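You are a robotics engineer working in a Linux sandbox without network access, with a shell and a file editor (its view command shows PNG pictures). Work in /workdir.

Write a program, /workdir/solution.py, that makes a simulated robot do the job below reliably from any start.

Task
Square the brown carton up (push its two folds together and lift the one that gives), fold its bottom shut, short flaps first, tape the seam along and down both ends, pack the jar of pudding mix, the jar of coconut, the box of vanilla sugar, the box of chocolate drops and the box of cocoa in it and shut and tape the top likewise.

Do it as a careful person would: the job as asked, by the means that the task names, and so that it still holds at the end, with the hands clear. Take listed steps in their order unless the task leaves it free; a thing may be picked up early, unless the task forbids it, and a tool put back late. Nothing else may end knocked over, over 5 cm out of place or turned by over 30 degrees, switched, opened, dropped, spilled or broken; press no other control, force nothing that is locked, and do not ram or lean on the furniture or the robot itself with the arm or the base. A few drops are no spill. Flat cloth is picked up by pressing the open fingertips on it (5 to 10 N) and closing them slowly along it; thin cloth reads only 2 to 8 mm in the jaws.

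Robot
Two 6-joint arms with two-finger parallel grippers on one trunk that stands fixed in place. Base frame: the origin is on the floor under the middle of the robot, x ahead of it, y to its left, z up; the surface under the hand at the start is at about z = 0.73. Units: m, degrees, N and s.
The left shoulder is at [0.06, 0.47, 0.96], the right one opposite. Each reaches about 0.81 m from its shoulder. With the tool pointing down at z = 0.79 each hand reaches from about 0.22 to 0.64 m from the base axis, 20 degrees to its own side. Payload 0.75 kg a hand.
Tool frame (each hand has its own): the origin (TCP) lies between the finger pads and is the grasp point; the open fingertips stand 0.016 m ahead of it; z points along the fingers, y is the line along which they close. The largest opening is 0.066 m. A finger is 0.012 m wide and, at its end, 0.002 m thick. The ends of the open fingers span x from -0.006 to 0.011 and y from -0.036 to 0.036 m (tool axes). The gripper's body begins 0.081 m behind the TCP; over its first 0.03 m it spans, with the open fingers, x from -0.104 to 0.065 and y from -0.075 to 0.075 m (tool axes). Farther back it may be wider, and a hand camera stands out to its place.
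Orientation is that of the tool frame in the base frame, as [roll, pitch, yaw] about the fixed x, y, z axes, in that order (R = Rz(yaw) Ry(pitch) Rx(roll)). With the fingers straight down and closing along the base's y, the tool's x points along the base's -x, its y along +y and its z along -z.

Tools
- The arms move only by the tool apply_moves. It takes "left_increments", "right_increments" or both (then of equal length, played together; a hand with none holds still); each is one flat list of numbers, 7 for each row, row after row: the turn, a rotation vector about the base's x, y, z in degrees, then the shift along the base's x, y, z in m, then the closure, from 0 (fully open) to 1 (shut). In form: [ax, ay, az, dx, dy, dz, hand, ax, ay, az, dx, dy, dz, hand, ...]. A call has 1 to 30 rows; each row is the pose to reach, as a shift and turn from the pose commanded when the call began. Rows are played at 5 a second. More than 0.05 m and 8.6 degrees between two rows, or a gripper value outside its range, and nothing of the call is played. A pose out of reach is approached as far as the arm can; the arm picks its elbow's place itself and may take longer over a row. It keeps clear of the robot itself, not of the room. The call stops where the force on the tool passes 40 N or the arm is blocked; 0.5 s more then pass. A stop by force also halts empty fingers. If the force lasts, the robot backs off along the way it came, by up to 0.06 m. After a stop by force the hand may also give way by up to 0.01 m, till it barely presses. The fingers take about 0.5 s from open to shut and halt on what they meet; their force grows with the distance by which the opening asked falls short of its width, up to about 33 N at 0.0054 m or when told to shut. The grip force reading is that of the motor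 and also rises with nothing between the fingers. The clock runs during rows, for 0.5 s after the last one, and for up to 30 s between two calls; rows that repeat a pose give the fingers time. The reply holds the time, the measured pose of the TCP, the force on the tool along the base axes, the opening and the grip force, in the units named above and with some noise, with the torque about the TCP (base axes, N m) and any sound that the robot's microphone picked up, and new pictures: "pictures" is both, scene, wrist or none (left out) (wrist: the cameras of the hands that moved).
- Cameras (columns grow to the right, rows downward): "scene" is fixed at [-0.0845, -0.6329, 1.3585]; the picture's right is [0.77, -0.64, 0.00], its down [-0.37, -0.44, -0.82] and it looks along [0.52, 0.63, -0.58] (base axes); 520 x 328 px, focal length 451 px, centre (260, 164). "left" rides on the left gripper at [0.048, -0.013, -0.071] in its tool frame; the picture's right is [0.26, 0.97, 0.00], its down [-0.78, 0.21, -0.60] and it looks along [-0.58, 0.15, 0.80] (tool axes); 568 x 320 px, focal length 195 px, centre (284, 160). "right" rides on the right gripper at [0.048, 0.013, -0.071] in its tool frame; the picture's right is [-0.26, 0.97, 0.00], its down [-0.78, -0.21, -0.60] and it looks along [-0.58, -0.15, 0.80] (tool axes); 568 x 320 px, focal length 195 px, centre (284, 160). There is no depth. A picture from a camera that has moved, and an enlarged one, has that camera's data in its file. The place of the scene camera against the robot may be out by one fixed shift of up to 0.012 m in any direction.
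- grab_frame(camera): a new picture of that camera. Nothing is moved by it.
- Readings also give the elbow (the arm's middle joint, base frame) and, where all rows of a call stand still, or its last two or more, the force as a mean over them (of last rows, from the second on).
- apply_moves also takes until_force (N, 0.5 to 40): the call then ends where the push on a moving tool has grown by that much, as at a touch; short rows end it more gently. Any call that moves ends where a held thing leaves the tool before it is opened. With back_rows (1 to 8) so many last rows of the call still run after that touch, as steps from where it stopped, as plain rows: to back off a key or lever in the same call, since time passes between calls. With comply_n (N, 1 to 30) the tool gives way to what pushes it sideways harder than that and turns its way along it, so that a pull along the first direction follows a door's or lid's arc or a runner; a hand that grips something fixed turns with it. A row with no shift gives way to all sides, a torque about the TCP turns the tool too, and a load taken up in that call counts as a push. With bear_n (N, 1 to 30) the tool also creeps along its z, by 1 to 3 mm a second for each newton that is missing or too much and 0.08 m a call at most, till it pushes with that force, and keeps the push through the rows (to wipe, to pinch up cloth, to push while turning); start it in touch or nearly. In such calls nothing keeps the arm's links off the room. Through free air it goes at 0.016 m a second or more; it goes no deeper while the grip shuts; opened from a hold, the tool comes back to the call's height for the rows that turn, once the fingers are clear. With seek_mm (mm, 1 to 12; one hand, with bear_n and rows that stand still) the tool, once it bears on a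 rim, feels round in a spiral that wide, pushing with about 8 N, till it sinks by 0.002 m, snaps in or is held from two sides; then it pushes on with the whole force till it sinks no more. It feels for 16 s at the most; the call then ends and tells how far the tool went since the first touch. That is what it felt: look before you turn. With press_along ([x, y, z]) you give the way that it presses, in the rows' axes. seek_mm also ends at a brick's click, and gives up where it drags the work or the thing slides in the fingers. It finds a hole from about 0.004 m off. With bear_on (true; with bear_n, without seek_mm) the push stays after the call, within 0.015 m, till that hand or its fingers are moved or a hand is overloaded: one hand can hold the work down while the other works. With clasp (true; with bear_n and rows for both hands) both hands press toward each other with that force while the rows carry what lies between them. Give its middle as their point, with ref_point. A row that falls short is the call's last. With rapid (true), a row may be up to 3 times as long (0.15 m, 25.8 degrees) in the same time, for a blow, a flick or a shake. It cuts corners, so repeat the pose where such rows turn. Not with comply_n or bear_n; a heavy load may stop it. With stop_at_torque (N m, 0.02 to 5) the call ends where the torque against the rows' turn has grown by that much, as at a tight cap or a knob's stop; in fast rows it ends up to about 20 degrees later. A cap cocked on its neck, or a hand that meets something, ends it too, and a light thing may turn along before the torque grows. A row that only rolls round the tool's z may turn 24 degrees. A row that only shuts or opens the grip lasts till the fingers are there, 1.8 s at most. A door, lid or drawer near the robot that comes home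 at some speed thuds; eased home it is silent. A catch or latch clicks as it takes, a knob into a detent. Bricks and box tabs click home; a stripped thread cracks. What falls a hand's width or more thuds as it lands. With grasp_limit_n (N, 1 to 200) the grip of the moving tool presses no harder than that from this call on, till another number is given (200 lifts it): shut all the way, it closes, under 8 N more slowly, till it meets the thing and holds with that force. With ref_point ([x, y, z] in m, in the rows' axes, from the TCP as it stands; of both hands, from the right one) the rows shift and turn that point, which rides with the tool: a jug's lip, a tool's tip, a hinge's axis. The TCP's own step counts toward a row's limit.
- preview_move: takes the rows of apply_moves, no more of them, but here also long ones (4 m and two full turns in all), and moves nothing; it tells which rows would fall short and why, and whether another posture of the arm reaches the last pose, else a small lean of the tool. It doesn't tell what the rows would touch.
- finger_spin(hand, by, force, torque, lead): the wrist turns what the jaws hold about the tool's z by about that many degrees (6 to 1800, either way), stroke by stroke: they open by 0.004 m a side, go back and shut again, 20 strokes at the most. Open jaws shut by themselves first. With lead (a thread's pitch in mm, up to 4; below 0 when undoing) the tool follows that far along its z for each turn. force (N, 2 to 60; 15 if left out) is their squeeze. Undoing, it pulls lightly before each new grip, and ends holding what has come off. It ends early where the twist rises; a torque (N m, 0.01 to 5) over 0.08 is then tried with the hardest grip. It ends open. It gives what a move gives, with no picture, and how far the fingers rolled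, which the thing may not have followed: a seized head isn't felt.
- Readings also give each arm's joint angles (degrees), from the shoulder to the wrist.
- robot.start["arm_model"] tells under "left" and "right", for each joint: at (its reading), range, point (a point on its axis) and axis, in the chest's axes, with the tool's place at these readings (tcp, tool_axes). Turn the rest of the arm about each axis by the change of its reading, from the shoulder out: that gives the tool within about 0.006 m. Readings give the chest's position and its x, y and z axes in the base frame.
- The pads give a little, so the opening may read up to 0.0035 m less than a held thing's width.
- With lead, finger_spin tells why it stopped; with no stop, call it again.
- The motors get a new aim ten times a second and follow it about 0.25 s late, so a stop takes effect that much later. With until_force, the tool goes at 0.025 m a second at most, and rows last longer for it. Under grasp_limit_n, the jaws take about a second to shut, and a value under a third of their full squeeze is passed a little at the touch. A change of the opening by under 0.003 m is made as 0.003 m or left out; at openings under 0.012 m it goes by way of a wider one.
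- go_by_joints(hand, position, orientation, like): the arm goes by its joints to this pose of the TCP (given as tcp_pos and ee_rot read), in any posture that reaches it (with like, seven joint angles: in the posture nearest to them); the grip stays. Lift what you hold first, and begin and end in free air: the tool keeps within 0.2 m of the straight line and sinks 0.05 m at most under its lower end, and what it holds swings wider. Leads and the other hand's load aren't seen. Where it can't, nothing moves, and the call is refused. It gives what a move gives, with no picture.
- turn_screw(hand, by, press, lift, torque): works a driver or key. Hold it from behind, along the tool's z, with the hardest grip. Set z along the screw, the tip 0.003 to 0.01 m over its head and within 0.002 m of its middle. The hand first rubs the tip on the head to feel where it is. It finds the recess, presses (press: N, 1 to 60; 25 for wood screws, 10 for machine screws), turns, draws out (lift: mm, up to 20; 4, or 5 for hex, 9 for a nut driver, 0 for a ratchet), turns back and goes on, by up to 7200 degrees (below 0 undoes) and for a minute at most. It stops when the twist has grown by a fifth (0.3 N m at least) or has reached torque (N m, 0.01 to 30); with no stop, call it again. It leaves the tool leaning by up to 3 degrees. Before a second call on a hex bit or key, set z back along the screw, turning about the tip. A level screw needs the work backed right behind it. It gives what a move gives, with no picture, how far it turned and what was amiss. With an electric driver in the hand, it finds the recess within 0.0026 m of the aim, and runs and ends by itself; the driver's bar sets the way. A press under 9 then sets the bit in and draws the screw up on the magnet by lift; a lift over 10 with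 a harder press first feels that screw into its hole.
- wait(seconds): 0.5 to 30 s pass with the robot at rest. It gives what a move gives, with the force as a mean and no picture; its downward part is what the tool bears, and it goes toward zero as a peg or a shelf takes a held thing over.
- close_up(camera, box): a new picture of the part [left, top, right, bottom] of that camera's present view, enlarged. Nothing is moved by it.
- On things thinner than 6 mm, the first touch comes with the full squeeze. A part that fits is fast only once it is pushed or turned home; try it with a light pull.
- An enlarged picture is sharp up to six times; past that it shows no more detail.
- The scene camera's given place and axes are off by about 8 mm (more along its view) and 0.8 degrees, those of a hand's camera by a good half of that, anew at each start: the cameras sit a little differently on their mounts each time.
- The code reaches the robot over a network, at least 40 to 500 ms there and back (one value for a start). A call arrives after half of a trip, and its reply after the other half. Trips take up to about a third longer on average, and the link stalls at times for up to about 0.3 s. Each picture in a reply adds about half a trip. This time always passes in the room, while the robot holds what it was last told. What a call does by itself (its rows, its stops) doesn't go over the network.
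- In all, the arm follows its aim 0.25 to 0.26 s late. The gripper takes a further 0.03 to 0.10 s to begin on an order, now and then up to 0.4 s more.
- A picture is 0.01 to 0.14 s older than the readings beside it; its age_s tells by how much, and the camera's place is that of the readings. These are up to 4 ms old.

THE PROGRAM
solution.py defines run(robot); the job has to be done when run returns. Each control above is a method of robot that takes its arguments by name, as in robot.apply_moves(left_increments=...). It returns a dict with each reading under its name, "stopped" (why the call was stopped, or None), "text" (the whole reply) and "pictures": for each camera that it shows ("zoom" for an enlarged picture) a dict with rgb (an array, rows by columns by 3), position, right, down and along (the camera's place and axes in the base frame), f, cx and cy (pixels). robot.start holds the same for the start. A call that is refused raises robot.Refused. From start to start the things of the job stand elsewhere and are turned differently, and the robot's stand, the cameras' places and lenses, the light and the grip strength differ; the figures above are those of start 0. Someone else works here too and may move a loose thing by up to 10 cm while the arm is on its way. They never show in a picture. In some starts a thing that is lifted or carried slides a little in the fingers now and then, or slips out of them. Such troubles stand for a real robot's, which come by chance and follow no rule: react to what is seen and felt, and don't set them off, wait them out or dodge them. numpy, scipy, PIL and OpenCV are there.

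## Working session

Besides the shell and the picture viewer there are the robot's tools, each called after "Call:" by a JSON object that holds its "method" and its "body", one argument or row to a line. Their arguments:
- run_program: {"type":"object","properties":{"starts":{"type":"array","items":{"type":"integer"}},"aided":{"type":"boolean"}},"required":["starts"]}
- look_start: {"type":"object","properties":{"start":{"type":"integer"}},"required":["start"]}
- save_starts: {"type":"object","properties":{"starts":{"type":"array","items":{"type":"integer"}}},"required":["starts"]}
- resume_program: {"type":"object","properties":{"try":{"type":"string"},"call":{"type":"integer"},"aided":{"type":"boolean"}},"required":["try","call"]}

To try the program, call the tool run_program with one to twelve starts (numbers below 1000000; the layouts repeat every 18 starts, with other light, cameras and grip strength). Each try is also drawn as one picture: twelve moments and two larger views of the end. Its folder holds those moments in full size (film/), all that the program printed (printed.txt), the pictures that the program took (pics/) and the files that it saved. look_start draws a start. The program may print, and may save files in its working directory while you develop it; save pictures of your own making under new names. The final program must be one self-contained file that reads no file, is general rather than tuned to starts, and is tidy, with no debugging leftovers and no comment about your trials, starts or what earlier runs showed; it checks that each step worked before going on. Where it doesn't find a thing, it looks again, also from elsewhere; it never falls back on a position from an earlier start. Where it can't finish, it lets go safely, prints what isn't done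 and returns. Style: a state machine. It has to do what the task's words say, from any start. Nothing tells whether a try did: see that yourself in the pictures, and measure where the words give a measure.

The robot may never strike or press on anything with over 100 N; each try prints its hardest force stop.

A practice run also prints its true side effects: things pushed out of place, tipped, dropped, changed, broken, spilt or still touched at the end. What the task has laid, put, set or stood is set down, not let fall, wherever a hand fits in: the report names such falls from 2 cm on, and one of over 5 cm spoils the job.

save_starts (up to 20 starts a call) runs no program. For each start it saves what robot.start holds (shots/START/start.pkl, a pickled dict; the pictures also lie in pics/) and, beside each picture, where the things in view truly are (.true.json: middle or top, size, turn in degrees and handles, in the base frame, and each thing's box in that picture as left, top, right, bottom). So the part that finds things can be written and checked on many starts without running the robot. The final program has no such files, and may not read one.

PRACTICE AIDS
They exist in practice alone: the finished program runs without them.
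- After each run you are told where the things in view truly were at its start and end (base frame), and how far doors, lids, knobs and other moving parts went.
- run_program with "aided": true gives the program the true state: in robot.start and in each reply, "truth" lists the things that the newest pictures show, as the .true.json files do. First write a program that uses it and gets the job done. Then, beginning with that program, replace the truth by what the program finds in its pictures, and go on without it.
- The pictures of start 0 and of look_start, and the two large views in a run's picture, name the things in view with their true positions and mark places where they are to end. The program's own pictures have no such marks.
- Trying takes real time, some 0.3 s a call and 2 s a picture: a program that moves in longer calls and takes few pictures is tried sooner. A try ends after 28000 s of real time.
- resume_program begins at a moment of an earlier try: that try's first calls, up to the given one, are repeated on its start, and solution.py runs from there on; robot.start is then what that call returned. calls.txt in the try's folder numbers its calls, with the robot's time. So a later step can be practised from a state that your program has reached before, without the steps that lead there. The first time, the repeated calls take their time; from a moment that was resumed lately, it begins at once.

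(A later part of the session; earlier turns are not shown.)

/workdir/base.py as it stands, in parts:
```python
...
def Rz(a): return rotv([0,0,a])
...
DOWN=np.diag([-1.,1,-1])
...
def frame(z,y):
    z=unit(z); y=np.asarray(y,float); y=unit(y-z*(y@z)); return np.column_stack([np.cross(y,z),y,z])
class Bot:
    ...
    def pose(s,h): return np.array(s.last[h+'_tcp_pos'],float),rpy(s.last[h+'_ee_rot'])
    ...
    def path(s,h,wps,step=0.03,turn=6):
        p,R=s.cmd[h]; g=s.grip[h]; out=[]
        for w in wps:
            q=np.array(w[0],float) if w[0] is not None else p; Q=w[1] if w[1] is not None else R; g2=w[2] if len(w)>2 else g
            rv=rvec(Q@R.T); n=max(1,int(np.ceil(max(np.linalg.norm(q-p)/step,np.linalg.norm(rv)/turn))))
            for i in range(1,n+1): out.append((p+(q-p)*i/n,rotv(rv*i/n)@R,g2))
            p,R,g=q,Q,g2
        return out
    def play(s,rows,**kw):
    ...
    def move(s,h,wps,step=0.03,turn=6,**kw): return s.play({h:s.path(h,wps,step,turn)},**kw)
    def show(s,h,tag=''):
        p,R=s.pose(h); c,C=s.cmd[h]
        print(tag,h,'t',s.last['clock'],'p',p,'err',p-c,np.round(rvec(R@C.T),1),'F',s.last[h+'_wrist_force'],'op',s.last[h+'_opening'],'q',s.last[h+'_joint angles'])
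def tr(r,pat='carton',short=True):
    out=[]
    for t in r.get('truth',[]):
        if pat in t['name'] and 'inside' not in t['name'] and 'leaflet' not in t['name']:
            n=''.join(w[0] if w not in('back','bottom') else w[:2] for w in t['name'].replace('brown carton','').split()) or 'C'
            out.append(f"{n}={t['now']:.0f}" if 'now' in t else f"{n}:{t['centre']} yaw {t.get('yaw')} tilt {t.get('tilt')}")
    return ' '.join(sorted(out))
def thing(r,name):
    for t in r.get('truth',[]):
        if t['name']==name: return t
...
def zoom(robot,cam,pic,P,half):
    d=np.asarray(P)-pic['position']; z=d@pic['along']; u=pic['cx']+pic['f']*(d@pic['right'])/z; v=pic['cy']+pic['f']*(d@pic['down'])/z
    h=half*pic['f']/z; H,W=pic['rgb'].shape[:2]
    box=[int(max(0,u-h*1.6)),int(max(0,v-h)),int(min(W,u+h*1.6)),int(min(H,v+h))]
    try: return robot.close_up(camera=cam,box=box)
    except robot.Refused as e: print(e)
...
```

Call:
{"method": "run_program", "body": {
  "starts": [16],
  "aided": true
}}

```text
start 16: the program ran to its end; ended at 79 s after 57 calls; force stops 0; side effects: none; picture: runs/012_start16/film.png
truly, at the start (base frame, m): brown carton middle [0.367, -0.149, 0.732], turned -74.0 degrees; jar of pudding mix middle [0.379, 0.285, 0.763], turned 124.0 degrees; brown carton inside top [0.324, -0.161, 0.808], turned -74.0 degrees; jar of coconut middle [0.593, 0.09, 0.763], turned 61.0 degrees; box of vanilla sugar middle [0.339, 0.138, 0.748], turned -152.0 degrees; box of chocolate drops middle [0.44, 0.167, 0.749], turned 174.0 degrees; box of cocoa middle [0.463, 0.086, 0.761], turned 128.0 degrees; brown carton left wall middle [0.358, -0.115, 0.738], turned to 2.0 degrees (shut 90.0, open 0.0); brown carton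 back wall middle [0.407, -0.294, 0.741], turned to 178.0 degrees (shut 90.0, open 0.0); brown carton front bottom flap middle [0.282, -0.173, 0.732], turned to 0.0 degrees (shut 90.0, open 0.0); brown carton left bottom flap middle [0.276, -0.138, 0.738], turned to 0.0 degrees (shut 90.0, open 0.0); brown carton back bottom flap middle [0.322, -0.317, 0.741], turned to 0.0 degrees (shut 90.0, open 0.0); brown carton front top flap middle [0.453, -0.125, 0.732], turned to 0.0 degrees (shut 90.0, open 0.0); brown carton left top flap middle [0.44, -0.093, 0.738], turned to 0.0 degrees (shut 90.0, open 0.0); brown carton back top flap middle [0.493, -0.27, 0.741], turned to 0.0 degrees (shut 90.0, open 0.0)
truly, at the end (base frame, m): brown carton middle [0.378, -0.153, 0.732], turned -79.0 degrees; jar of pudding mix middle [0.379, 0.285, 0.763], turned 124.0 degrees; brown carton inside top [0.334, -0.162, 0.808], turned -79.0 degrees; jar of coconut middle [0.593, 0.09, 0.763], turned 61.0 degrees; box of vanilla sugar middle [0.339, 0.139, 0.748], turned -153.0 degrees; box of chocolate drops middle [0.44, 0.167, 0.749], turned 174.0 degrees; box of cocoa middle [0.463, 0.086, 0.761], turned 128.0 degrees; brown carton left wall middle [0.372, -0.119, 0.738], turned to 2.0 degrees (shut 90.0, open 0.0); brown carton left bottom flap middle [0.288, -0.134, 0.738], turned to 0.0 degrees (shut 90.0, open 0.0); brown carton left top flap middle [0.455, -0.103, 0.738], turned to 0.0 degrees (shut 90.0, open 0.0); brown carton back wall middle [0.406, -0.301, 0.741], turned to 178.0 degrees (shut 90.0, open 0.0); brown carton front bottom flap middle [0.291, -0.17, 0.732], turned to 0.0 degrees (shut 90.0, open 0.0); brown carton back bottom flap middle [0.319, -0.317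, 0.741], turned to 0.0 degrees (shut 90.0, open 0.0); brown carton back top flap middle [0.493, -0.284, 0.741], turned to 0.0 degrees (shut 90.0, open 0.0); brown carton front top flap middle [0.465, -0.137, 0.732], turned to 0.0 degrees (shut 90.0, open 0.0); red tape gun middle [0.554, -0.537, 0.759], turned 3.0 degrees
truly, parts that move: brown carton left wall turns from 90 (shut) to 0 (open) degrees: 2 at the start, 2 to 2 on the way, 2 at the end; brown carton back wall turns from 90 (shut) to 0 (open) degrees: 178 at the start, 178 to 178 on the way, 178 at the end; brown carton front bottom flap turns from 90 (shut) to 0 (open) degrees: 0 at the start, 0 to 0 on the way, 0 at the end; brown carton left bottom flap turns from 90 (shut) to 0 (open) degrees: 0 at the start, 0 to 0 on the way, 0 at the end; brown carton back bottom flap turns from 90 (shut) to 0 (open) degrees: 0 at the start, 0 to 0 on the way, 0 at the end; brown carton front top flap turns from 90 (shut) to 0 (open) degrees: 0 at the start, 0 to 0 on the way, 0 at the end; brown carton left top flap turns from 90 (shut) to 0 (open) degrees: 0 at the start, 0 to 0 on the way, 0 at the end; brown carton back top flap turns from 90 (shut) to 0 (open) degrees: 0 at the start, 0 to 0 on the way, 0 at the end
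variant 16 16 0 0.024 [0.3386, -0.0383, 0.7486] [0.4403, -0.4033, 0.7465] [-11.6, 24.0, 12.1] [10.1, -7.9, 6.0]
[-11.0, 21.8, 12.0] [10.3, -9.5, -9.7] 0.7498 C:[0.366, -0.15, 0.733] yaw -75.0 tilt 1 babo 2
[-9.6, 20.7, 13.3] [11.0, -8.8, -7.1] 0.7695 C:[0.366, -0.15, 0.739] yaw -75.0 tilt 4 babo 2
variant 30 0 0.0 0.02 [0.3386, -0.0327, 0.7478] [0.4353, -0.4043, 0.7476] [-13.9, 26.0, 15.5] [6.5, -8.3, 5.7]
[-10.6, 23.5, 16.4] [12.2, -7.3, -9.1] 0.7509 C:[0.365, -0.148, 0.733] yaw -76.0 tilt 0 bab 2
[-9.2, 20.8, 14.8] [9.5, -8.6, -8.6] 0.7692 C:[0.365, -0.149, 0.738] yaw -76.0 tilt 3 bab 2
variant 42 10 0 0.024 [0.3454, -0.0338, 0.7468] [0.4317, -0.408, 0.7462] [-8.1, 21.3, 18.2] [7.6, -9.8, 4.3]
[-7.1, 19.6, 16.7] [9.5, -10.9, -9.6] 0.7515 C:[0.371, -0.151, 0.733] yaw -77.0 tilt 1 bab 2
[-6.3, 18.4, 15.7] [9.5, -12.7, -8.8] 0.7716 C:[0.371, -0.151, 0.739] yaw -77.0 tilt 4 bab 2
variant 35 35 0.01 0.03 [0.3512, -0.0379, 0.7472] [0.4324, -0.4125, 0.7493] [-13.7, 25.4, 15.5] [11.5, -14.3, -2.0]
[-11.2, 22.2, 14.6] [12.0, -13.2, -9.8] 0.759 C:[0.376, -0.155, 0.735] yaw -78.0 tilt 1 bab 2
[-10.1, 20.9, 12.8] [11.5, -13.3, -7.9] 0.7786 C:[0.376, -0.155, 0.74] yaw -78.0 tilt 5 babo 2
variant 0 0 0 0.016 [0.3554, -0.0418, 0.7488] [0.432, -0.4136, 0.7489] [-12.9, 26.4, 11.5] [3.1, -0.5, 4.7]
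[-10.7, 22.1, 8.6] [8.6, -0.1, -8.4] 0.7525 C:[0.378, -0.153, 0.732] yaw -79.0 tilt 0 bab 2
[-9.1, 19.9, 8.6] [6.3, -0.6, -8.6] 0.7704 C:[0.378, -0.153, 0.732] yaw -79.0 tilt 0 bab 2
```

```bash
cd /workdir; sed -i "s/{t\['now'\]:.0f}/{t['now']:.1f}/" base.py; cat > solution.py <<'E'
import sys; sys.path.insert(0,'/workdir')
from kin import *
def run(robot):
    b=Bot(robot); r=robot.start
    def tip(p,R): return (p-R@[0.002,0,0.016],R,1)
    for bl,br,hl,hr in ((16,16,0,0),(35,0,0,0.0),(35,35,0.003,0.010),(0,5,0,0)):
        t=thing(r,'brown carton inside'); G=Rz(t['yaw']+90); u,v,z=G.T
        C=np.array([*t['top'][:2],0.73])+0.045*u
        RL=frame(-v*np.sin(np.radians(bl))-z*np.cos(np.radians(bl)),v)
        RR=frame(v*np.sin(np.radians(br))-z*np.cos(np.radians(br)),v)
        pl=C+v*0.126+z*(hl-0.001); pr=C-v*0.276+z*(hr-0.001)
        b.play({'left':b.path('left',[tip(pl+z*0.06,RL)]),'right':b.path('right',[tip(pr+z*0.06,RR)])})
        b.play({'left':b.path('left',[tip(pl,RL),tip(pl-v*0.022,RL)],0.005),'right':b.path('right',[tip(pr,RR)],0.01)})
        for d in np.arange(0.02,0.06,0.003):
            r=b.play({'right':b.path('right',[tip(pr+v*d,RR)],0.004)})
            if r['stopped'] or np.linalg.norm(r['left_wrist_force'])>33 or np.linalg.norm(r['right_wrist_force'])>30: break
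        print('variant',bl,br,hr,round(d,3),b.last['left_tcp_pos'],b.last['right_tcp_pos'],b.last['left_wrist_force'],b.last['right_wrist_force'])
        for e,h in ((0.001,0.015),(0.003,0.035),(0.003,0.035)):
            r=b.play({'right':b.path('right',[tip(pr+v*(d+e)+z*h,RR)],0.003)},pictures='both'); print(b.last['left_wrist_force'],b.last['right_wrist_force'],b.last['right_tcp_pos'][2],tr(r)[:42],tr(r).split('lw=')[-1][:4])
            if r['stopped']: break
        w=thing(r,'brown carton left wall') or thing(r,'brown carton back wall')
        if 5<w['now']<175: break
        r=robot.grab_frame(camera='left'); zoom(robot,'left',r['pictures']['left'],b.pose('left')[0]+RL[:,2]*0.016,0.02)
        b.move('right',[tip(pr+v*0.015,RR)],0.01)
        b.play({'left':b.path('left',[tip(pl+z*0.005,RL),tip(pl+z*0.06,RL)],0.02),'right':b.path('right',[tip(pr,RR),tip(pr+z*0.06,RR)],0.02)})
        r=robot.grab_frame(camera='scene')
E
```

```text
(no output)
```

Call:
{"method": "run_program", "body": {
  "starts": [16],
  "aided": true
}}

```text
start 16: the program ran to its end; ended at 102 s after 80 calls; force stops 0; side effects: none; picture: runs/013_start16/film.png
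truly, at the start (base frame, m): brown carton middle [0.367, -0.149, 0.732], turned -74.0 degrees; jar of pudding mix middle [0.379, 0.285, 0.763], turned 124.0 degrees; brown carton inside top [0.324, -0.161, 0.808], turned -74.0 degrees; jar of coconut middle [0.593, 0.09, 0.763], turned 61.0 degrees; box of vanilla sugar middle [0.339, 0.138, 0.748], turned -152.0 degrees; box of chocolate drops middle [0.44, 0.167, 0.749], turned 174.0 degrees; box of cocoa middle [0.463, 0.086, 0.761], turned 128.0 degrees; brown carton left wall middle [0.358, -0.115, 0.738], turned to 2.0 degrees (shut 90.0, open 0.0); brown carton back wall middle [0.407, -0.294, 0.741], turned to 178.0 degrees (shut 90.0, open 0.0); brown carton front bottom flap middle [0.282, -0.173, 0.732], turned to 0.0 degrees (shut 90.0, open 0.0); brown carton left bottom flap middle [0.276, -0.138, 0.738], turned to 0.0 degrees (shut 90.0, open 0.0); brown carton back bottom flap middle [0.322, -0.317, 0.741], turned to 0.0 degrees (shut 90.0, open 0.0); brown carton front top flap middle [0.453, -0.125, 0.732], turned to 0.0 degrees (shut 90.0, open 0.0); brown carton left top flap middle [0.44, -0.093, 0.738], turned to 0.0 degrees (shut 90.0, open 0.0); brown carton back top flap middle [0.493, -0.27, 0.741], turned to 0.0 degrees (shut 90.0, open 0.0)
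truly, at the end (base frame, m): brown carton middle [0.354, -0.122, 0.732], turned -78.0 degrees; jar of pudding mix middle [0.379, 0.285, 0.763], turned 124.0 degrees; brown carton inside top [0.311, -0.131, 0.808], turned -78.0 degrees; jar of coconut middle [0.593, 0.09, 0.763], turned 61.0 degrees; box of vanilla sugar middle [0.339, 0.138, 0.748], turned -152.0 degrees; box of chocolate drops middle [0.44, 0.167, 0.749], turned 174.0 degrees; box of cocoa middle [0.463, 0.086, 0.761], turned 128.0 degrees; brown carton left wall middle [0.347, -0.087, 0.738], turned to 2.0 degrees (shut 90.0, open 0.0); brown carton left bottom flap middle [0.264, -0.106, 0.738], turned to 0.1 degrees (shut 90.0, open 0.0); brown carton back wall middle [0.386, -0.268, 0.741], turned to 178.0 degrees (shut 90.0, open 0.0); brown carton left top flap middle [0.43, -0.069, 0.738], turned to 0.0 degrees (shut 90.0, open 0.0); brown carton back bottom flap middle [0.3, -0.287, 0.741], turned to 0.1 degrees (shut 90.0, open 0.0); brown carton front bottom flap middle [0.267, -0.141, 0.732], turned to 0.1 degrees (shut 90.0, open 0.0); brown carton back top flap middle [0.473, -0.249, 0.741], turned to 0.1 degrees (shut 90.0, open 0.0); brown carton front top flap middle [0.441, -0.102, 0.732], turned to 0.2 degrees (shut 90.0, open 0.0); red tape gun middle [0.554, -0.537, 0.759], turned 3.0 degrees
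truly, parts that move: brown carton left wall turns from 90 (shut) to 0 (open) degrees: 2 at the start, 2 to 2.1 on the way, 2 at the end; brown carton back wall turns from 90 (shut) to 0 (open) degrees: 178 at the start, 178 to 178 on the way, 178 at the end; brown carton front bottom flap turns from 90 (shut) to 0 (open) degrees: 0 at the start, 0 to 0.2 on the way, 0.1 at the end; brown carton left bottom flap turns from 90 (shut) to 0 (open) degrees: 0 at the start, 0 to 0.1 on the way, 0.1 at the end; brown carton back bottom flap turns from 90 (shut) to 0 (open) degrees: 0 at the start, 0 to 0.1 on the way, 0.1 at the end; brown carton front top flap turns from 90 (shut) to 0 (open) degrees: 0 at the start, 0 to 0.3 on the way, 0.2 at the end; brown carton left top flap turns from 90 (shut) to 0 (open) degrees: 0 at the start, 0 to 0.1 on the way, 0 at the end; brown carton back top flap turns from 90 (shut) to 0 (open) degrees: 0 at the start, 0 to 0.1 on the way, 0.1 at the end
variant 16 16 0 0.05 [0.3379, -0.0372, 0.7486] [0.4408, -0.4018, 0.7476] [-6.4, 14.5, 13.6] [13.6, -27.7, 4.6]
[-5.9, 14.9, 13.3] [14.9, -28.1, -9.3] 0.7533 C:[0.367, -0.148, 0.734] yaw -75.0 tilt 1  2.0
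[-6.1, 12.9, 13.2] [10.7, -28.4, -7.0] 0.7735 C:[0.367, -0.148, 0.74] yaw -75.0 tilt 4 b 2.0 
[-6.6, 13.8, 11.9] [11.6, -29.6, -6.1] 0.7738 C:[0.367, -0.148, 0.74] yaw -75.0 tilt 4 b 2.0 
variant 35 0 0.0 0.044 [0.3407, -0.0334, 0.7472] [0.4355, -0.4059, 0.749] [-7.9, 15.5, 13.4] [13.1, -28.4, 4.5]
[-5.8, 15.0, 14.4] [15.3, -28.5, -7.5] 0.755 C:[0.366, -0.149, 0.734] yaw -76.0 tilt 1  2.0
[-6.5, 13.8, 14.1] [15.8, -28.5, -5.9] 0.7754 C:[0.366, -0.149, 0.74] yaw -76.0 tilt 4 b 2.0
[-6.5, 15.3, 13.2] [14.9, -28.2, -5.4] 0.7761 C:[0.366, -0.149, 0.74] yaw -76.0 tilt 4 b 2.0
variant 35 35 0.01 0.05 [0.3298, -0.0193, 0.7472] [0.4204, -0.3912, 0.7492] [-7.2, 14.2, 14.2] [14.2, -28.6, -3.5]
[-7.0, 13.5, 12.7] [12.2, -25.0, -8.1] 0.761 C:[0.353, -0.135, 0.735] yaw -77.0 tilt 2  2.0 
[-5.7, 12.4, 12.3] [13.4, -24.9, -6.1] 0.7831 C:[0.353, -0.134, 0.742] yaw -77.0 tilt 5  2.0 
[-6.5, 14.1, 13.8] [12.4, -25.9, -6.2] 0.7833 C:[0.353, -0.134, 0.742] yaw -77.0 tilt 5  2.0 
variant 0 5 0 0.044 [0.3259, -0.0096, 0.749] [0.4069, -0.3784, 0.7491] [-5.3, 15.7, 12.3] [7.3, -28.9, 5.2]
[-4.5, 16.9, 15.5] [12.4, -27.3, -8.6] 0.7531 C:[0.352, -0.117, 0.733] yaw -78.0 tilt 1  2.0
[-5.4, 17.6, 16.8] [11.8, -26.7, -6.5] 0.7742 C:[0.352, -0.116, 0.739] yaw -78.0 tilt 4  2.1
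[-4.5, 18.3, 16.2] [10.3, -25.7, -6.9] 0.7744 C:[0.352, -0.116, 0.739] yaw -78.0 tilt 4  2.1
```

```bash
cd /workdir
cat > solution.py <<'E'
import sys; sys.path.insert(0,'/workdir')
from kin import *
def car(r):
    t=thing(r,'brown carton inside'); G=Rz(t['yaw']+90); u,v,z=G.T
    return np.array([*t['top'][:2],0.73])+0.045*u,u,v,z,G
def run(robot):
    b=Bot(robot); r=robot.start
    def tip(p,R): return (p-R@[0.002,0,0.016],R,1)
    def low(p,R): return (p-R@[0.002,0.034,0.016],R,0)
    C,u,v,z,G=car(r)
    b.move('left',[([0.3,0.25,1.0],DOWN)])
    p=C-v*0.08+z*0.028
    b.move('right',[(p+z*0.05,G@DOWN,0),(p-z*0.008,G@DOWN)],0.015)
    d=np.array([0.41,-0.01,0.73])-C
    b.move('right',[(p-z*0.008+d,G@DOWN)],0.01); b.show('right')
    b.move('right',[(p+z*0.06+d,G@DOWN)],0.02)
    r=robot.grab_frame(camera='scene'); print(tr(r))
    C,u,v,z,G=car(r)
    RR=frame(v*np.sin(np.radians(25))-z*np.cos(np.radians(25)),v)
    RL=frame(-v*np.sin(np.radians(22))-z*np.cos(np.radians(22)),v)
    pr=C-v*0.272; pl=C-u*0.068-v*0.025+z*0.011
    b.play({'left':b.path('left',[low(pl+z*0.06,RL)]),'right':b.path('right',[tip(pr+z*0.06,RR)])})
    b.move('right',[tip(pr-z*0.002,RR),tip(pr-z*0.002+v*0.012,RR)],0.01)
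    r=b.move('left',[low(pl-z*0.01,RL)],0.01,pictures='wrist'); b.show('left')
    for k in range(1,6):
        r=b.move('left',[low(pl-z*0.012-v*0.006*k,RL)],0.003); b.show('left')
    r=b.move('left',[low(pl-z*0.016-v*0.015,RL)],0.003,pictures='wrist'); b.show('left'); zoom(robot,'left',r['pictures']['left'],pl-v*0.015,0.03)
    for h in (0,0.012,0.02,0.028):
        r=b.move('right',[tip(pr+v*0.022+z*h,RR)],0.003,pictures='both'); print(b.last['left_wrist_force'],b.last['right_wrist_force'],b.last['right_tcp_pos'][2],tr(r))
    r=b.move('right',[tip(pr-v*0.01+z*h,RR)],0.01,pictures='scene'); print(tr(r))
    r=b.move('left',[low(pl+z*0.06,RL)],0.005,pictures='scene'); print(tr(r))
E
```

```text
(no output)
```

Call:
{"method": "run_program", "body": {
  "starts": [2],
  "aided": true
}}

```text
start 2: the program ran to its end; ended at 37 s after 21 calls; force stops 0; side effects: none; picture: runs/014_start2/film.png
truly, at the start (base frame, m): jar of pudding mix middle [0.364, 0.154, 0.763], turned 10.0 degrees; brown carton inside top [0.43, -0.065, 0.808], turned -90.0 degrees; jar of coconut middle [0.508, 0.354, 0.763], turned 98.0 degrees; box of vanilla sugar middle [0.673, 0.207, 0.748], turned -110.0 degrees; box of chocolate drops middle [0.559, 0.189, 0.749], turned 48.0 degrees; box of cocoa middle [0.37, 0.32, 0.761], turned -13.0 degrees; brown carton front bottom flap middle [0.386, -0.065, 0.732], turned to 0.0 degrees (shut 90.0, open 0.0); brown carton left bottom flap middle [0.39, -0.03, 0.738], turned to 0.0 degrees (shut 90.0, open 0.0); brown carton back bottom flap middle [0.386, -0.215, 0.741], turned to 0.0 degrees (shut 90.0, open 0.0); brown carton left wall middle [0.475, -0.03, 0.738], turned to 2.0 degrees (shut 90.0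, open 0.0); brown carton back wall middle [0.475, -0.215, 0.741], turned to 178.0 degrees (shut 90.0, open 0.0); brown carton left top flap middle [0.56, -0.03, 0.738], turned to 0.0 degrees (shut 90.0, open 0.0); brown carton front top flap middle [0.564, -0.065, 0.732], turned to 0.0 degrees (shut 90.0, open 0.0); brown carton back top flap middle [0.564, -0.215, 0.741], turned to 0.0 degrees (shut 90.0, open 0.0)
truly, at the end (base frame, m): brown carton middle [0.403, 0.007, 0.732], turned -89.0 degrees; jar of pudding mix middle [0.364, 0.154, 0.763], turned 10.0 degrees; jar of coconut middle [0.508, 0.354, 0.763], turned 98.0 degrees; box of vanilla sugar middle [0.673, 0.207, 0.748], turned -110.0 degrees; box of chocolate drops middle [0.559, 0.189, 0.749], turned 48.0 degrees; box of cocoa middle [0.37, 0.32, 0.761], turned -13.0 degrees; brown carton front bottom flap middle [0.314, 0.005, 0.732], turned to 0.0 degrees (shut 90.0, open 0.0); brown carton back bottom flap middle [0.316, -0.145, 0.741], turned to 0.2 degrees (shut 90.0, open 0.0); brown carton left bottom flap middle [0.317, 0.04, 0.738], turned to 0.3 degrees (shut 90.0, open 0.0); brown carton back wall middle [0.405, -0.143, 0.741], turned to 178.0 degrees (shut 90.0, open 0.0); brown carton right wall middle [0.405, -0.179, 0.734], turned to 2.0 degrees (shut 90.0, open 0.0); brown carton left wall middle [0.402, 0.042, 0.738], turned to 2.0 degrees (shut 90.0, open 0.0); brown carton front top flap middle [0.491, 0.008, 0.732], turned to 0.1 degrees (shut 90.0, open 0.0); brown carton back top flap middle [0.494, -0.142, 0.741], turned to 0.0 degrees (shut 90.0, open 0.0); brown carton left top flap middle [0.487, 0.043, 0.738], turned to 0.0 degrees (shut 90.0, open 0.0); red tape gun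 middle [0.504, -0.481, 0.759], turned 10.0 degrees
truly, parts that move: brown carton front bottom flap turns from 90 (shut) to 0 (open) degrees: 0 at the start, 0 to 0.1 on the way, 0 at the end; brown carton left bottom flap turns from 90 (shut) to 0 (open) degrees: 0 at the start, 0 to 0.4 on the way, 0.3 at the end; brown carton back bottom flap turns from 90 (shut) to 0 (open) degrees: 0 at the start, 0 to 0.5 on the way, 0.2 at the end; brown carton left wall turns from 90 (shut) to 0 (open) degrees: 2 at the start, 2 to 2 on the way, 2 at the end; brown carton back wall turns from 90 (shut) to 0 (open) degrees: 178 at the start, 178 to 178 on the way, 178 at the end; brown carton left top flap turns from 90 (shut) to 0 (open) degrees: 0 at the start, 0 to 0 on the way, 0 at the end; brown carton front top flap turns from 90 (shut) to 0 (open) degrees: 0 at the start, 0 to 0.1 on the way, 0.1 at the end; brown carton back top flap turns from 90 (shut) to 0 (open) degrees: 0 at the start, 0 to 0 on the way, 0 at the end
 right t 8.4 p [ 0.419  -0.0961  0.7589] err [ 0.009  -0.0061  0.0089] [ 0.4 -1.   0.4] F [15.8, 9.3, 9.1] op 0.0659 q [46.3, 47.5, 0.0, 74.8, -0.5, 56.8, 46.1]
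babof=0.0 batf=0.0 baw=178.0 fbof=0.0 ftf=0.0 lbof=0.0 ltf=0.0 lw=2.0
 left t 17.6 p [ 0.3451 -0.0621  0.7649] err [-0.0019  0.0014  0.0063] [-0.4 -0.4  0.1] F [1.4, -2.6, 7.2] op 0.0659 q [58.1, 52.6, 0.0, 66.3, 16.8, 42.9, 47.5]
 left t 18.9 p [ 0.347  -0.0651  0.7647] err [0.     0.0044 0.0081] [-0.6 -0.3  0.5] F [-10.9, 20.7, 13.4] op 0.0659 q [58.1, 53.3, 0.0, 65.1, 16.7, 43.2, 48.1]
 left t 20.1 p [ 0.3494 -0.0709  0.7649] err [0.0024 0.0046 0.0083] [-0.5 -0.5  0.6] F [-9.5, 20.8, 12.5] op 0.0659 q [58.3, 54.5, 0.0, 62.6, 16.0, 44.3, 49.1]
 left t 21.1 p [ 0.351  -0.077   0.7651] err [0.004  0.0045 0.0085] [-0.6 -0.5  0.6] F [-10.0, 21.0, 12.5] op 0.0659 q [58.5, 55.7, 0.0, 60.0, 15.5, 45.5, 49.8]
 left t 22.3 p [ 0.3506 -0.0817  0.7626] err [0.0036 0.0058 0.006 ] [-0.4 -0.5  0.5] F [-5.3, 14.1, 10.5] op 0.0655 q [58.8, 57.0, 0.0, 58.0, 15.1, 46.3, 50.5]
 left t 23.6 p [ 0.3504 -0.086   0.7607] err [0.0034 0.0075 0.0041] [-0.1 -0.5  0.4] F [-10.6, 23.6, 10.6] op 0.0659 q [59.1, 58.2, 0.0, 55.6, 14.5, 47.6, 51.3]
 left t 25.4 p [ 0.3471 -0.0823  0.7611] err [ 0.0001 -0.0038  0.0085] [-1.4 -1.  -0.2] F [10.5, -18.7, 6.8] op 0.0648 q [59.0, 56.4, 0.0, 59.8, 16.1, 44.3, 48.9]
[5.8, -10.4, 10.0] [-9.4, -11.6, 6.3] 0.749 C:[0.412, -0.011, 0.732] yaw -89.0 tilt 0 babof=0.4 batf=0.0 baw=178.0 fbof=0.0 ftf=0.0 lbof=0.3 ltf=0.0 lw=2.0 rw=2.0
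[6.0, -10.0, 9.1] [1.1, -3.1, -9.4] 0.7485 C:[0.412, -0.011, 0.732] yaw -89.0 tilt 0 babof=0.4 batf=0.0 baw=178.0 fbof=0.1 ftf=0.0 lbof=0.3 ltf=0.0 lw=2.0 rbof=-0.0 rw=2.0
[5.3, -8.9, 8.8] [4.3, -3.0, -11.3] 0.7532 C:[0.412, -0.011, 0.732] yaw -89.0 tilt 0 babof=0.4 batf=0.0 baw=178.0 fbof=0.1 ftf=0.0 lbof=0.3 ltf=0.0 lw=2.0 rbof=-0.0 rw=2.0
[5.6, -9.0, 8.1] [2.4, 0.7, -9.7] 0.7636 C:[0.412, -0.011, 0.732] yaw -89.0 tilt 0 babof=0.4 batf=0.0 baw=178.0 fbof=0.1 ftf=0.0 lbof=0.3 ltf=0.0 lw=2.0 rbof=-0.0 rw=2.0
C:[0.412, -0.011, 0.732] yaw -89.0 tilt 0 babof=0.4 batf=0.0 baw=178.0 fbof=0.1 ftf=0.0 lbof=0.3 ltf=0.0 lw=2.0 rbof=-0.0 rw=2.0
C:[0.403, 0.007, 0.732] yaw -89.0 tilt 0 babof=0.2 batf=0.0 baw=178.0 fbof=0.0 ftf=0.1 lbof=0.3 ltf=0.0 lw=2.0 rbof=-0.0 rw=2.0
```

```bash
cd /workdir; cp runs/014_start2/pics/*zoom.png view/z.png; sed -i 's/tip(pr+v\*0.022+z\*h,RR)/tip(pr+v*0.033+z*h,RR)/; s/for h in (0,0.012,0.02,0.028)/for h in (-0.002,0.012,0.02,0.028)/' solution.py
```

```text
(no output)
```

View /workdir/view/z.png

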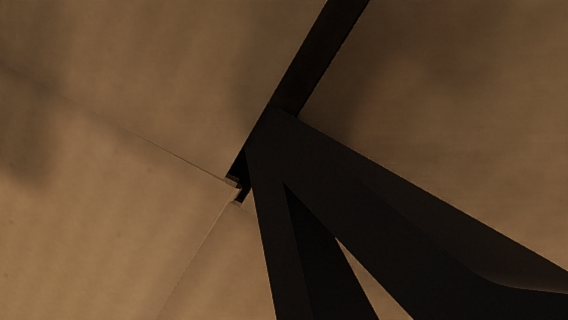

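Call:
{"method": "run_program", "body": {
  "starts": [2],
  "aided": true
}}

```text
start 2: the program ran to its end; ended at 38 s after 21 calls; force stops 0; side effects: none; picture: runs/015_start2/film.png
truly, at the start (base frame, m): jar of pudding mix middle [0.364, 0.154, 0.763], turned 10.0 degrees; brown carton inside top [0.43, -0.065, 0.808], turned -90.0 degrees; jar of coconut middle [0.508, 0.354, 0.763], turned 98.0 degrees; box of vanilla sugar middle [0.673, 0.207, 0.748], turned -110.0 degrees; box of chocolate drops middle [0.559, 0.189, 0.749], turned 48.0 degrees; box of cocoa middle [0.37, 0.32, 0.761], turned -13.0 degrees; brown carton front bottom flap middle [0.386, -0.065, 0.732], turned to 0.0 degrees (shut 90.0, open 0.0); brown carton left bottom flap middle [0.39, -0.03, 0.738], turned to 0.0 degrees (shut 90.0, open 0.0); brown carton back bottom flap middle [0.386, -0.215, 0.741], turned to 0.0 degrees (shut 90.0, open 0.0); brown carton left wall middle [0.475, -0.03, 0.738], turned to 2.0 degrees (shut 90.0, open 0.0); brown carton back wall middle [0.475, -0.215, 0.741], turned to 178.0 degrees (shut 90.0, open 0.0); brown carton left top flap middle [0.56, -0.03, 0.738], turned to 0.0 degrees (shut 90.0, open 0.0); brown carton front top flap middle [0.564, -0.065, 0.732], turned to 0.0 degrees (shut 90.0, open 0.0); brown carton back top flap middle [0.564, -0.215, 0.741], turned to 0.0 degrees (shut 90.0, open 0.0)
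truly, at the end (base frame, m): brown carton middle [0.4, 0.01, 0.732], turned -87.0 degrees; jar of pudding mix middle [0.364, 0.154, 0.763], turned 10.0 degrees; jar of coconut middle [0.508, 0.354, 0.763], turned 98.0 degrees; box of vanilla sugar middle [0.673, 0.207, 0.748], turned -110.0 degrees; box of chocolate drops middle [0.559, 0.189, 0.749], turned 48.0 degrees; box of cocoa middle [0.37, 0.32, 0.761], turned -13.0 degrees; brown carton front bottom flap middle [0.312, 0.006, 0.732], turned to -0.0 degrees (shut 90.0, open 0.0); brown carton back bottom flap middle [0.319, -0.144, 0.741], turned to -0.0 degrees (shut 90.0, open 0.0); brown carton left bottom flap middle [0.314, 0.041, 0.738], turned to 0.4 degrees (shut 90.0, open 0.0); brown carton back wall middle [0.408, -0.139, 0.741], turned to 178.0 degrees (shut 90.0, open 0.0); brown carton right wall middle [0.409, -0.175, 0.734], turned to 2.0 degrees (shut 90.0, open 0.0); brown carton left wall middle [0.399, 0.045, 0.738], turned to 2.0 degrees (shut 90.0, open 0.0); brown carton front top flap middle [0.489, 0.015, 0.732], turned to 0.1 degrees (shut 90.0, open 0.0); brown carton back top flap middle [0.496, -0.135, 0.741], turned to 0.0 degrees (shut 90.0, open 0.0); brown carton left top flap middle [0.484, 0.05, 0.738], turned to 0.0 degrees (shut 90.0, open 0.0); red tape gun middle [0.504, -0.481, 0.759], turned 10.0 degrees
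truly, parts that move: brown carton front bottom flap turns from 90 (shut) to 0 (open) degrees: 0 at the start, -0.1 to 0.1 on the way, -0 at the end; brown carton left bottom flap turns from 90 (shut) to 0 (open) degrees: 0 at the start, 0 to 0.6 on the way, 0.4 at the end; brown carton back bottom flap turns from 90 (shut) to 0 (open) degrees: 0 at the start, 0 to 0.5 on the way, -0 at the end; brown carton left wall turns from 90 (shut) to 0 (open) degrees: 2 at the start, 2 to 2 on the way, 2 at the end; brown carton back wall turns from 90 (shut) to 0 (open) degrees: 178 at the start, 178 to 178 on the way, 178 at the end; brown carton left top flap turns from 90 (shut) to 0 (open) degrees: 0 at the start, 0 to 0 on the way, 0 at the end; brown carton front top flap turns from 90 (shut) to 0 (open) degrees: 0 at the start, 0 to 0.1 on the way, 0.1 at the end; brown carton back top flap turns from 90 (shut) to 0 (open) degrees: 0 at the start, 0 to 0 on the way, 0 at the end
 right t 8.4 p [ 0.419  -0.0961  0.7589] err [ 0.009  -0.0061  0.0089] [ 0.4 -1.   0.4] F [15.8, 9.3, 9.1] op 0.0659 q [46.3, 47.5, 0.0, 74.8, -0.5, 56.8, 46.1]
babof=0.0 batf=0.0 baw=178.0 fbof=0.0 ftf=0.0 lbof=0.0 ltf=0.0 lw=2.0
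 left t 17.6 p [ 0.3451 -0.0621  0.7649] err [-0.0019  0.0014  0.0063] [-0.4 -0.4  0.1] F [1.4, -2.6, 7.2] op 0.0659 q [58.1, 52.6, 0.0, 66.3, 16.8, 42.9, 47.5]
 left t 18.9 p [ 0.347  -0.0651  0.7647] err [0.     0.0044 0.0081] [-0.6 -0.3  0.5] F [-10.9, 20.7, 13.4] op 0.0659 q [58.1, 53.3, 0.0, 65.1, 16.7, 43.2, 48.1]
 left t 20.1 p [ 0.3494 -0.0709  0.7649] err [0.0024 0.0046 0.0083] [-0.5 -0.5  0.6] F [-9.5, 20.8, 12.5] op 0.0659 q [58.3, 54.5, 0.0, 62.6, 16.0, 44.3, 49.1]
 left t 21.1 p [ 0.351  -0.077   0.7651] err [0.004  0.0045 0.0085] [-0.6 -0.5  0.6] F [-10.0, 21.0, 12.5] op 0.0659 q [58.5, 55.7, 0.0, 60.0, 15.5, 45.5, 49.8]
 left t 22.3 p [ 0.3508 -0.0815  0.7628] err [0.0038 0.006  0.0062] [-0.4 -0.5  0.6] F [-5.8, 14.9, 11.0] op 0.0659 q [58.7, 56.9, 0.0, 58.0, 15.1, 46.3, 50.5]
 left t 23.6 p [ 0.3503 -0.086   0.7606] err [0.0033 0.0075 0.004 ] [-0.1 -0.5  0.4] F [-10.7, 23.5, 10.5] op 0.0659 q [59.1, 58.2, 0.0, 55.6, 14.5, 47.6, 51.3]
 left t 25.4 p [ 0.3475 -0.0823  0.7611] err [ 0.0005 -0.0038  0.0085] [-1.4 -1.  -0.2] F [11.0, -18.3, 7.2] op 0.0648 q [59.0, 56.3, 0.0, 59.8, 16.1, 44.3, 48.9]
[3.7, -4.5, 11.2] [-7.4, -17.9, 6.9] 0.7486 C:[0.41, -0.007, 0.732] yaw -88.0 tilt 0 babof=0.4 batf=0.0 baw=178.0 fbof=0.1 ftf=0.0 lbof=0.3 ltf=0.0 lw=2.0 rw=2.0
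[2.3, -3.0, 10.7] [4.5, -7.9, -10.4] 0.7478 C:[0.41, -0.007, 0.732] yaw -88.0 tilt 0 babof=0.4 batf=0.0 baw=178.0 fbof=0.1 ftf=0.0 lbof=0.3 ltf=0.0 lw=2.0 rbof=0.0 rw=2.0
[2.7, -2.8, 11.2] [7.2, -8.4, -11.0] 0.7511 C:[0.41, -0.006, 0.732] yaw -88.0 tilt 0 babof=0.4 batf=0.0 baw=178.0 fbof=0.0 ftf=0.0 lbof=0.3 ltf=0.0 lw=2.0 rbof=0.0 rw=2.0
[4.2, -4.2, 8.9] [6.0, 1.8, -8.8] 0.7641 C:[0.41, -0.005, 0.732] yaw -87.0 tilt 0 babof=0.3 batf=0.0 baw=178.0 fbof=0.0 ftf=0.0 lbof=0.3 ltf=0.0 lw=2.0 rbof=0.1 rw=2.0
C:[0.41, -0.005, 0.732] yaw -87.0 tilt 0 babof=0.3 batf=0.0 baw=178.0 fbof=0.0 ftf=0.0 lbof=0.3 ltf=0.0 lw=2.0 rbof=0.1 rw=2.0
C:[0.4, 0.01, 0.732] yaw -87.0 tilt 0 babof=-0.0 batf=0.0 baw=178.0 fbof=-0.0 ftf=0.1 lbof=0.4 ltf=0.0 lw=2.0 rbof=0.0 rw=2.0
```

```bash
cd /workdir; cat > solution.py <<'E'
import sys; sys.path.insert(0,'/workdir')
from kin import *
def run(robot):
    b=Bot(robot); r=robot.start
    def tip(p,R): return (p-R@[0.002,0,0.016],R,1)
    for bl,br,hl,hr in ((16,16,0,0),(0,5,0,0),(0,30,0,0.0),(35,5,0,0)):
        t=thing(r,'brown carton inside'); G=Rz(t['yaw']+90); u,v,z=G.T
        C=np.array([*t['top'][:2],0.73])+0.045*u
        RL=frame(-v*np.sin(np.radians(bl))-z*np.cos(np.radians(bl)),v)
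        RR=frame(v*np.sin(np.radians(br))-z*np.cos(np.radians(br)),v)
        pl=C+v*0.126+z*(hl-0.001); pr=C-v*0.276+z*(hr-0.001)
        b.play({'left':b.path('left',[tip(pl+z*0.06,RL)]),'right':b.path('right',[tip(pr+z*0.06,RR)])})
        b.play({'left':b.path('left',[tip(pl,RL),tip(pl-v*0.024,RL)],0.005),'right':b.path('right',[tip(pr,RR)],0.01)})
        for d in np.arange(0.026,0.06,0.003):
            r=b.play({'right':b.path('right',[tip(pr+v*d,RR)],0.004)})
            if r['stopped'] or np.linalg.norm(r['left_wrist_force'])>33 or np.linalg.norm(r['right_wrist_force'])>28: break
        print('variant',bl,br,hr,round(d,3),b.last['left_tcp_pos'],b.last['right_tcp_pos'],b.last['left_wrist_force'],b.last['right_wrist_force'])
        for e,h,st in ((0.002,0.03,0.004),(0.032,0.032,0.04)):
            r=b.play({'right':b.path('right',[tip(pr+v*(d+e)+z*h,RR)],st)},pictures='both'); print(b.last['left_wrist_force'],b.last['right_wrist_force'],b.last['right_tcp_pos'][2],tr(r)[:42],tr(r).split('lw=')[-1][:4])
            if r['stopped']: break
        w=thing(r,'brown carton left wall') or thing(r,'brown carton back wall')
        if 5<w['now']<175: break
        b.move('right',[tip(pr+v*0.015,RR)],0.01)
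        b.play({'left':b.path('left',[tip(pl+z*0.005,RL),tip(pl+z*0.06,RL)],0.02),'right':b.path('right',[tip(pr,RR),tip(pr+z*0.06,RR)],0.02)})
        r=robot.grab_frame(camera='scene')
E
```

```text
(no output)
```

Call:
{"method": "run_program", "body": {
  "starts": [16],
  "aided": true
}}

```text
start 16: the program ran to its end; ended at 82 s after 55 calls; force stops 3, the hardest at 40 N; side effects: none; picture: runs/016_start16/film.png
truly, at the start (base frame, m): brown carton middle [0.367, -0.149, 0.732], turned -74.0 degrees; jar of pudding mix middle [0.379, 0.285, 0.763], turned 124.0 degrees; brown carton inside top [0.324, -0.161, 0.808], turned -74.0 degrees; jar of coconut middle [0.593, 0.09, 0.763], turned 61.0 degrees; box of vanilla sugar middle [0.339, 0.138, 0.748], turned -152.0 degrees; box of chocolate drops middle [0.44, 0.167, 0.749], turned 174.0 degrees; box of cocoa middle [0.463, 0.086, 0.761], turned 128.0 degrees; brown carton left wall middle [0.358, -0.115, 0.738], turned to 2.0 degrees (shut 90.0, open 0.0); brown carton back wall middle [0.407, -0.294, 0.741], turned to 178.0 degrees (shut 90.0, open 0.0); brown carton front bottom flap middle [0.282, -0.173, 0.732], turned to 0.0 degrees (shut 90.0, open 0.0); brown carton left bottom flap middle [0.276, -0.138, 0.738], turned to 0.0 degrees (shut 90.0, open 0.0); brown carton back bottom flap middle [0.322, -0.317, 0.741], turned to 0.0 degrees (shut 90.0, open 0.0); brown carton front top flap middle [0.453, -0.125, 0.732], turned to 0.0 degrees (shut 90.0, open 0.0); brown carton left top flap middle [0.44, -0.093, 0.738], turned to 0.0 degrees (shut 90.0, open 0.0); brown carton back top flap middle [0.493, -0.27, 0.741], turned to 0.0 degrees (shut 90.0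, open 0.0)
truly, at the end (base frame, m): brown carton middle [0.373, -0.106, 0.732], turned -80.0 degrees; jar of pudding mix middle [0.379, 0.285, 0.763], turned 124.0 degrees; brown carton inside top [0.329, -0.114, 0.808], turned -80.0 degrees; jar of coconut middle [0.593, 0.09, 0.763], turned 61.0 degrees; box of vanilla sugar middle [0.339, 0.138, 0.748], turned -152.0 degrees; box of chocolate drops middle [0.44, 0.167, 0.749], turned 174.0 degrees; box of cocoa middle [0.463, 0.086, 0.761], turned 128.0 degrees; brown carton left wall middle [0.367, -0.072, 0.738], turned to 2.0 degrees (shut 90.0, open 0.0); brown carton left bottom flap middle [0.283, -0.086, 0.738], turned to 0.0 degrees (shut 90.0, open 0.0); brown carton left top flap middle [0.45, -0.058, 0.738], turned to 0.0 degrees (shut 90.0, open 0.0); brown carton front bottom flap middle [0.285, -0.121, 0.732], turned to 0.1 degrees (shut 90.0, open 0.0); brown carton front top flap middle [0.46, -0.092, 0.732], turned to 0.0 degrees (shut 90.0, open 0.0); brown carton right wall middle [0.403, -0.289, 0.734], turned to 2.0 degrees (shut 90.0, open 0.0); red tape gun middle [0.554, -0.537, 0.759], turned 3.0 degrees; brown carton right top flap middle [0.487, -0.275, 0.734], turned to 0.1 degrees (shut 90.0, open 0.0); brown carton back wall middle [0.398, -0.254, 0.741], turned to 178.0 degrees (shut 90.0, open 0.0)
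truly, parts that move: brown carton left wall turns from 90 (shut) to 0 (open) degrees: 2 at the start, 2 to 2 on the way, 2 at the end; brown carton back wall turns from 90 (shut) to 0 (open) degrees: 178 at the start, 178 to 178 on the way, 178 at the end; brown carton front bottom flap turns from 90 (shut) to 0 (open) degrees: 0 at the start, 0 to 0.1 on the way, 0.1 at the end; brown carton left bottom flap turns from 90 (shut) to 0 (open) degrees: 0 at the start, 0 to 0 on the way, 0 at the end; brown carton back bottom flap turns from 90 (shut) to 0 (open) degrees: 0 at the start, 0 to 0.1 on the way, 0.1 at the end; brown carton front top flap turns from 90 (shut) to 0 (open) degrees: 0 at the start, 0 to 0.1 on the way, 0 at the end; brown carton left top flap turns from 90 (shut) to 0 (open) degrees: 0 at the start, 0 to 0 on the way, 0 at the end; brown carton back top flap turns from 90 (shut) to 0 (open) degrees: 0 at the start, 0 to 0.1 on the way, 0.1 at the end
variant 16 16 0 0.044 [0.3386, -0.0388, 0.7488] [0.4415, -0.4029, 0.7486] [-6.9, 16.0, 12.6] [13.8, -25.0, 4.6]
[-5.8, 14.2, 12.6] [12.8, -25.2, -7.9] 0.7696 C:[0.367, -0.15, 0.738] yaw -75.0 tilt 3 b 2.0 
STOP stopped in row 1 (right hand): the force on the tool passed its limit at 40 N (the readings are from after the stop); the commanded pose is now the measured one
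[-0.5, 0.7, 0.5] [-6.4, -0.7, -0.5] 0.7722 C:[0.367, -0.15, 0.732] yaw -75.0 tilt 0 b 2.0
variant 0 5 0 0.044 [0.3464, -0.0379, 0.7538] [0.4406, -0.4025, 0.7478] [-5.9, 17.4, 7.4] [13.8, -24.9, 4.8]
[-5.1, 16.5, 11.7] [11.9, -22.3, -8.0] 0.7677 C:[0.369, -0.144, 0.737] yaw -76.0 tilt 3  2.0
STOP stopped in row 1 (right hand): the force on the tool passed its limit at 40 N (the readings are from after the stop); the commanded pose is now the measured one
[-3.3, 7.9, 1.4] [1.6, 0.8, 2.0] 0.7703 C:[0.37, -0.144, 0.732] yaw -76.0 tilt 0 b 2.0
STOP stopped in row 7 (right hand): the force on the tool passed its limit at 40 N (the readings are from after the stop); the commanded pose is now the measured one
variant 0 30 0.0 0.026 [0.3519, -0.0284, 0.7593] [0.4385, -0.4115, 0.748] [-0.1, -2.5, 0.3] [-5.6, 1.7, 0.5]
[1.2, -2.1, -0.2] [8.6, -0.5, -8.6] 0.7637 C:[0.369, -0.142, 0.732] yaw -76.0 tilt 0  2.0 
[0.0, -0.3, 0.4] [12.1, -1.6, -8.1] 0.7668 C:[0.369, -0.142, 0.732] yaw -76.0 tilt 0  2.0
variant 35 5 0 0.059 [0.366, -0.0387, 0.7631] [0.4312, -0.3787, 0.747] [-4.5, 4.8, 3.1] [-2.0, -1.4, 2.6]
[-2.9, 4.6, 2.9] [6.8, 1.3, -9.1] 0.7663 C:[0.376, -0.118, 0.732] yaw -80.0 tilt 0  2.0
[-2.7, 3.9, 3.1] [2.7, 0.2, -8.4] 0.7676 C:[0.376, -0.118, 0.732] yaw -80.0 tilt 0  2.0
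```

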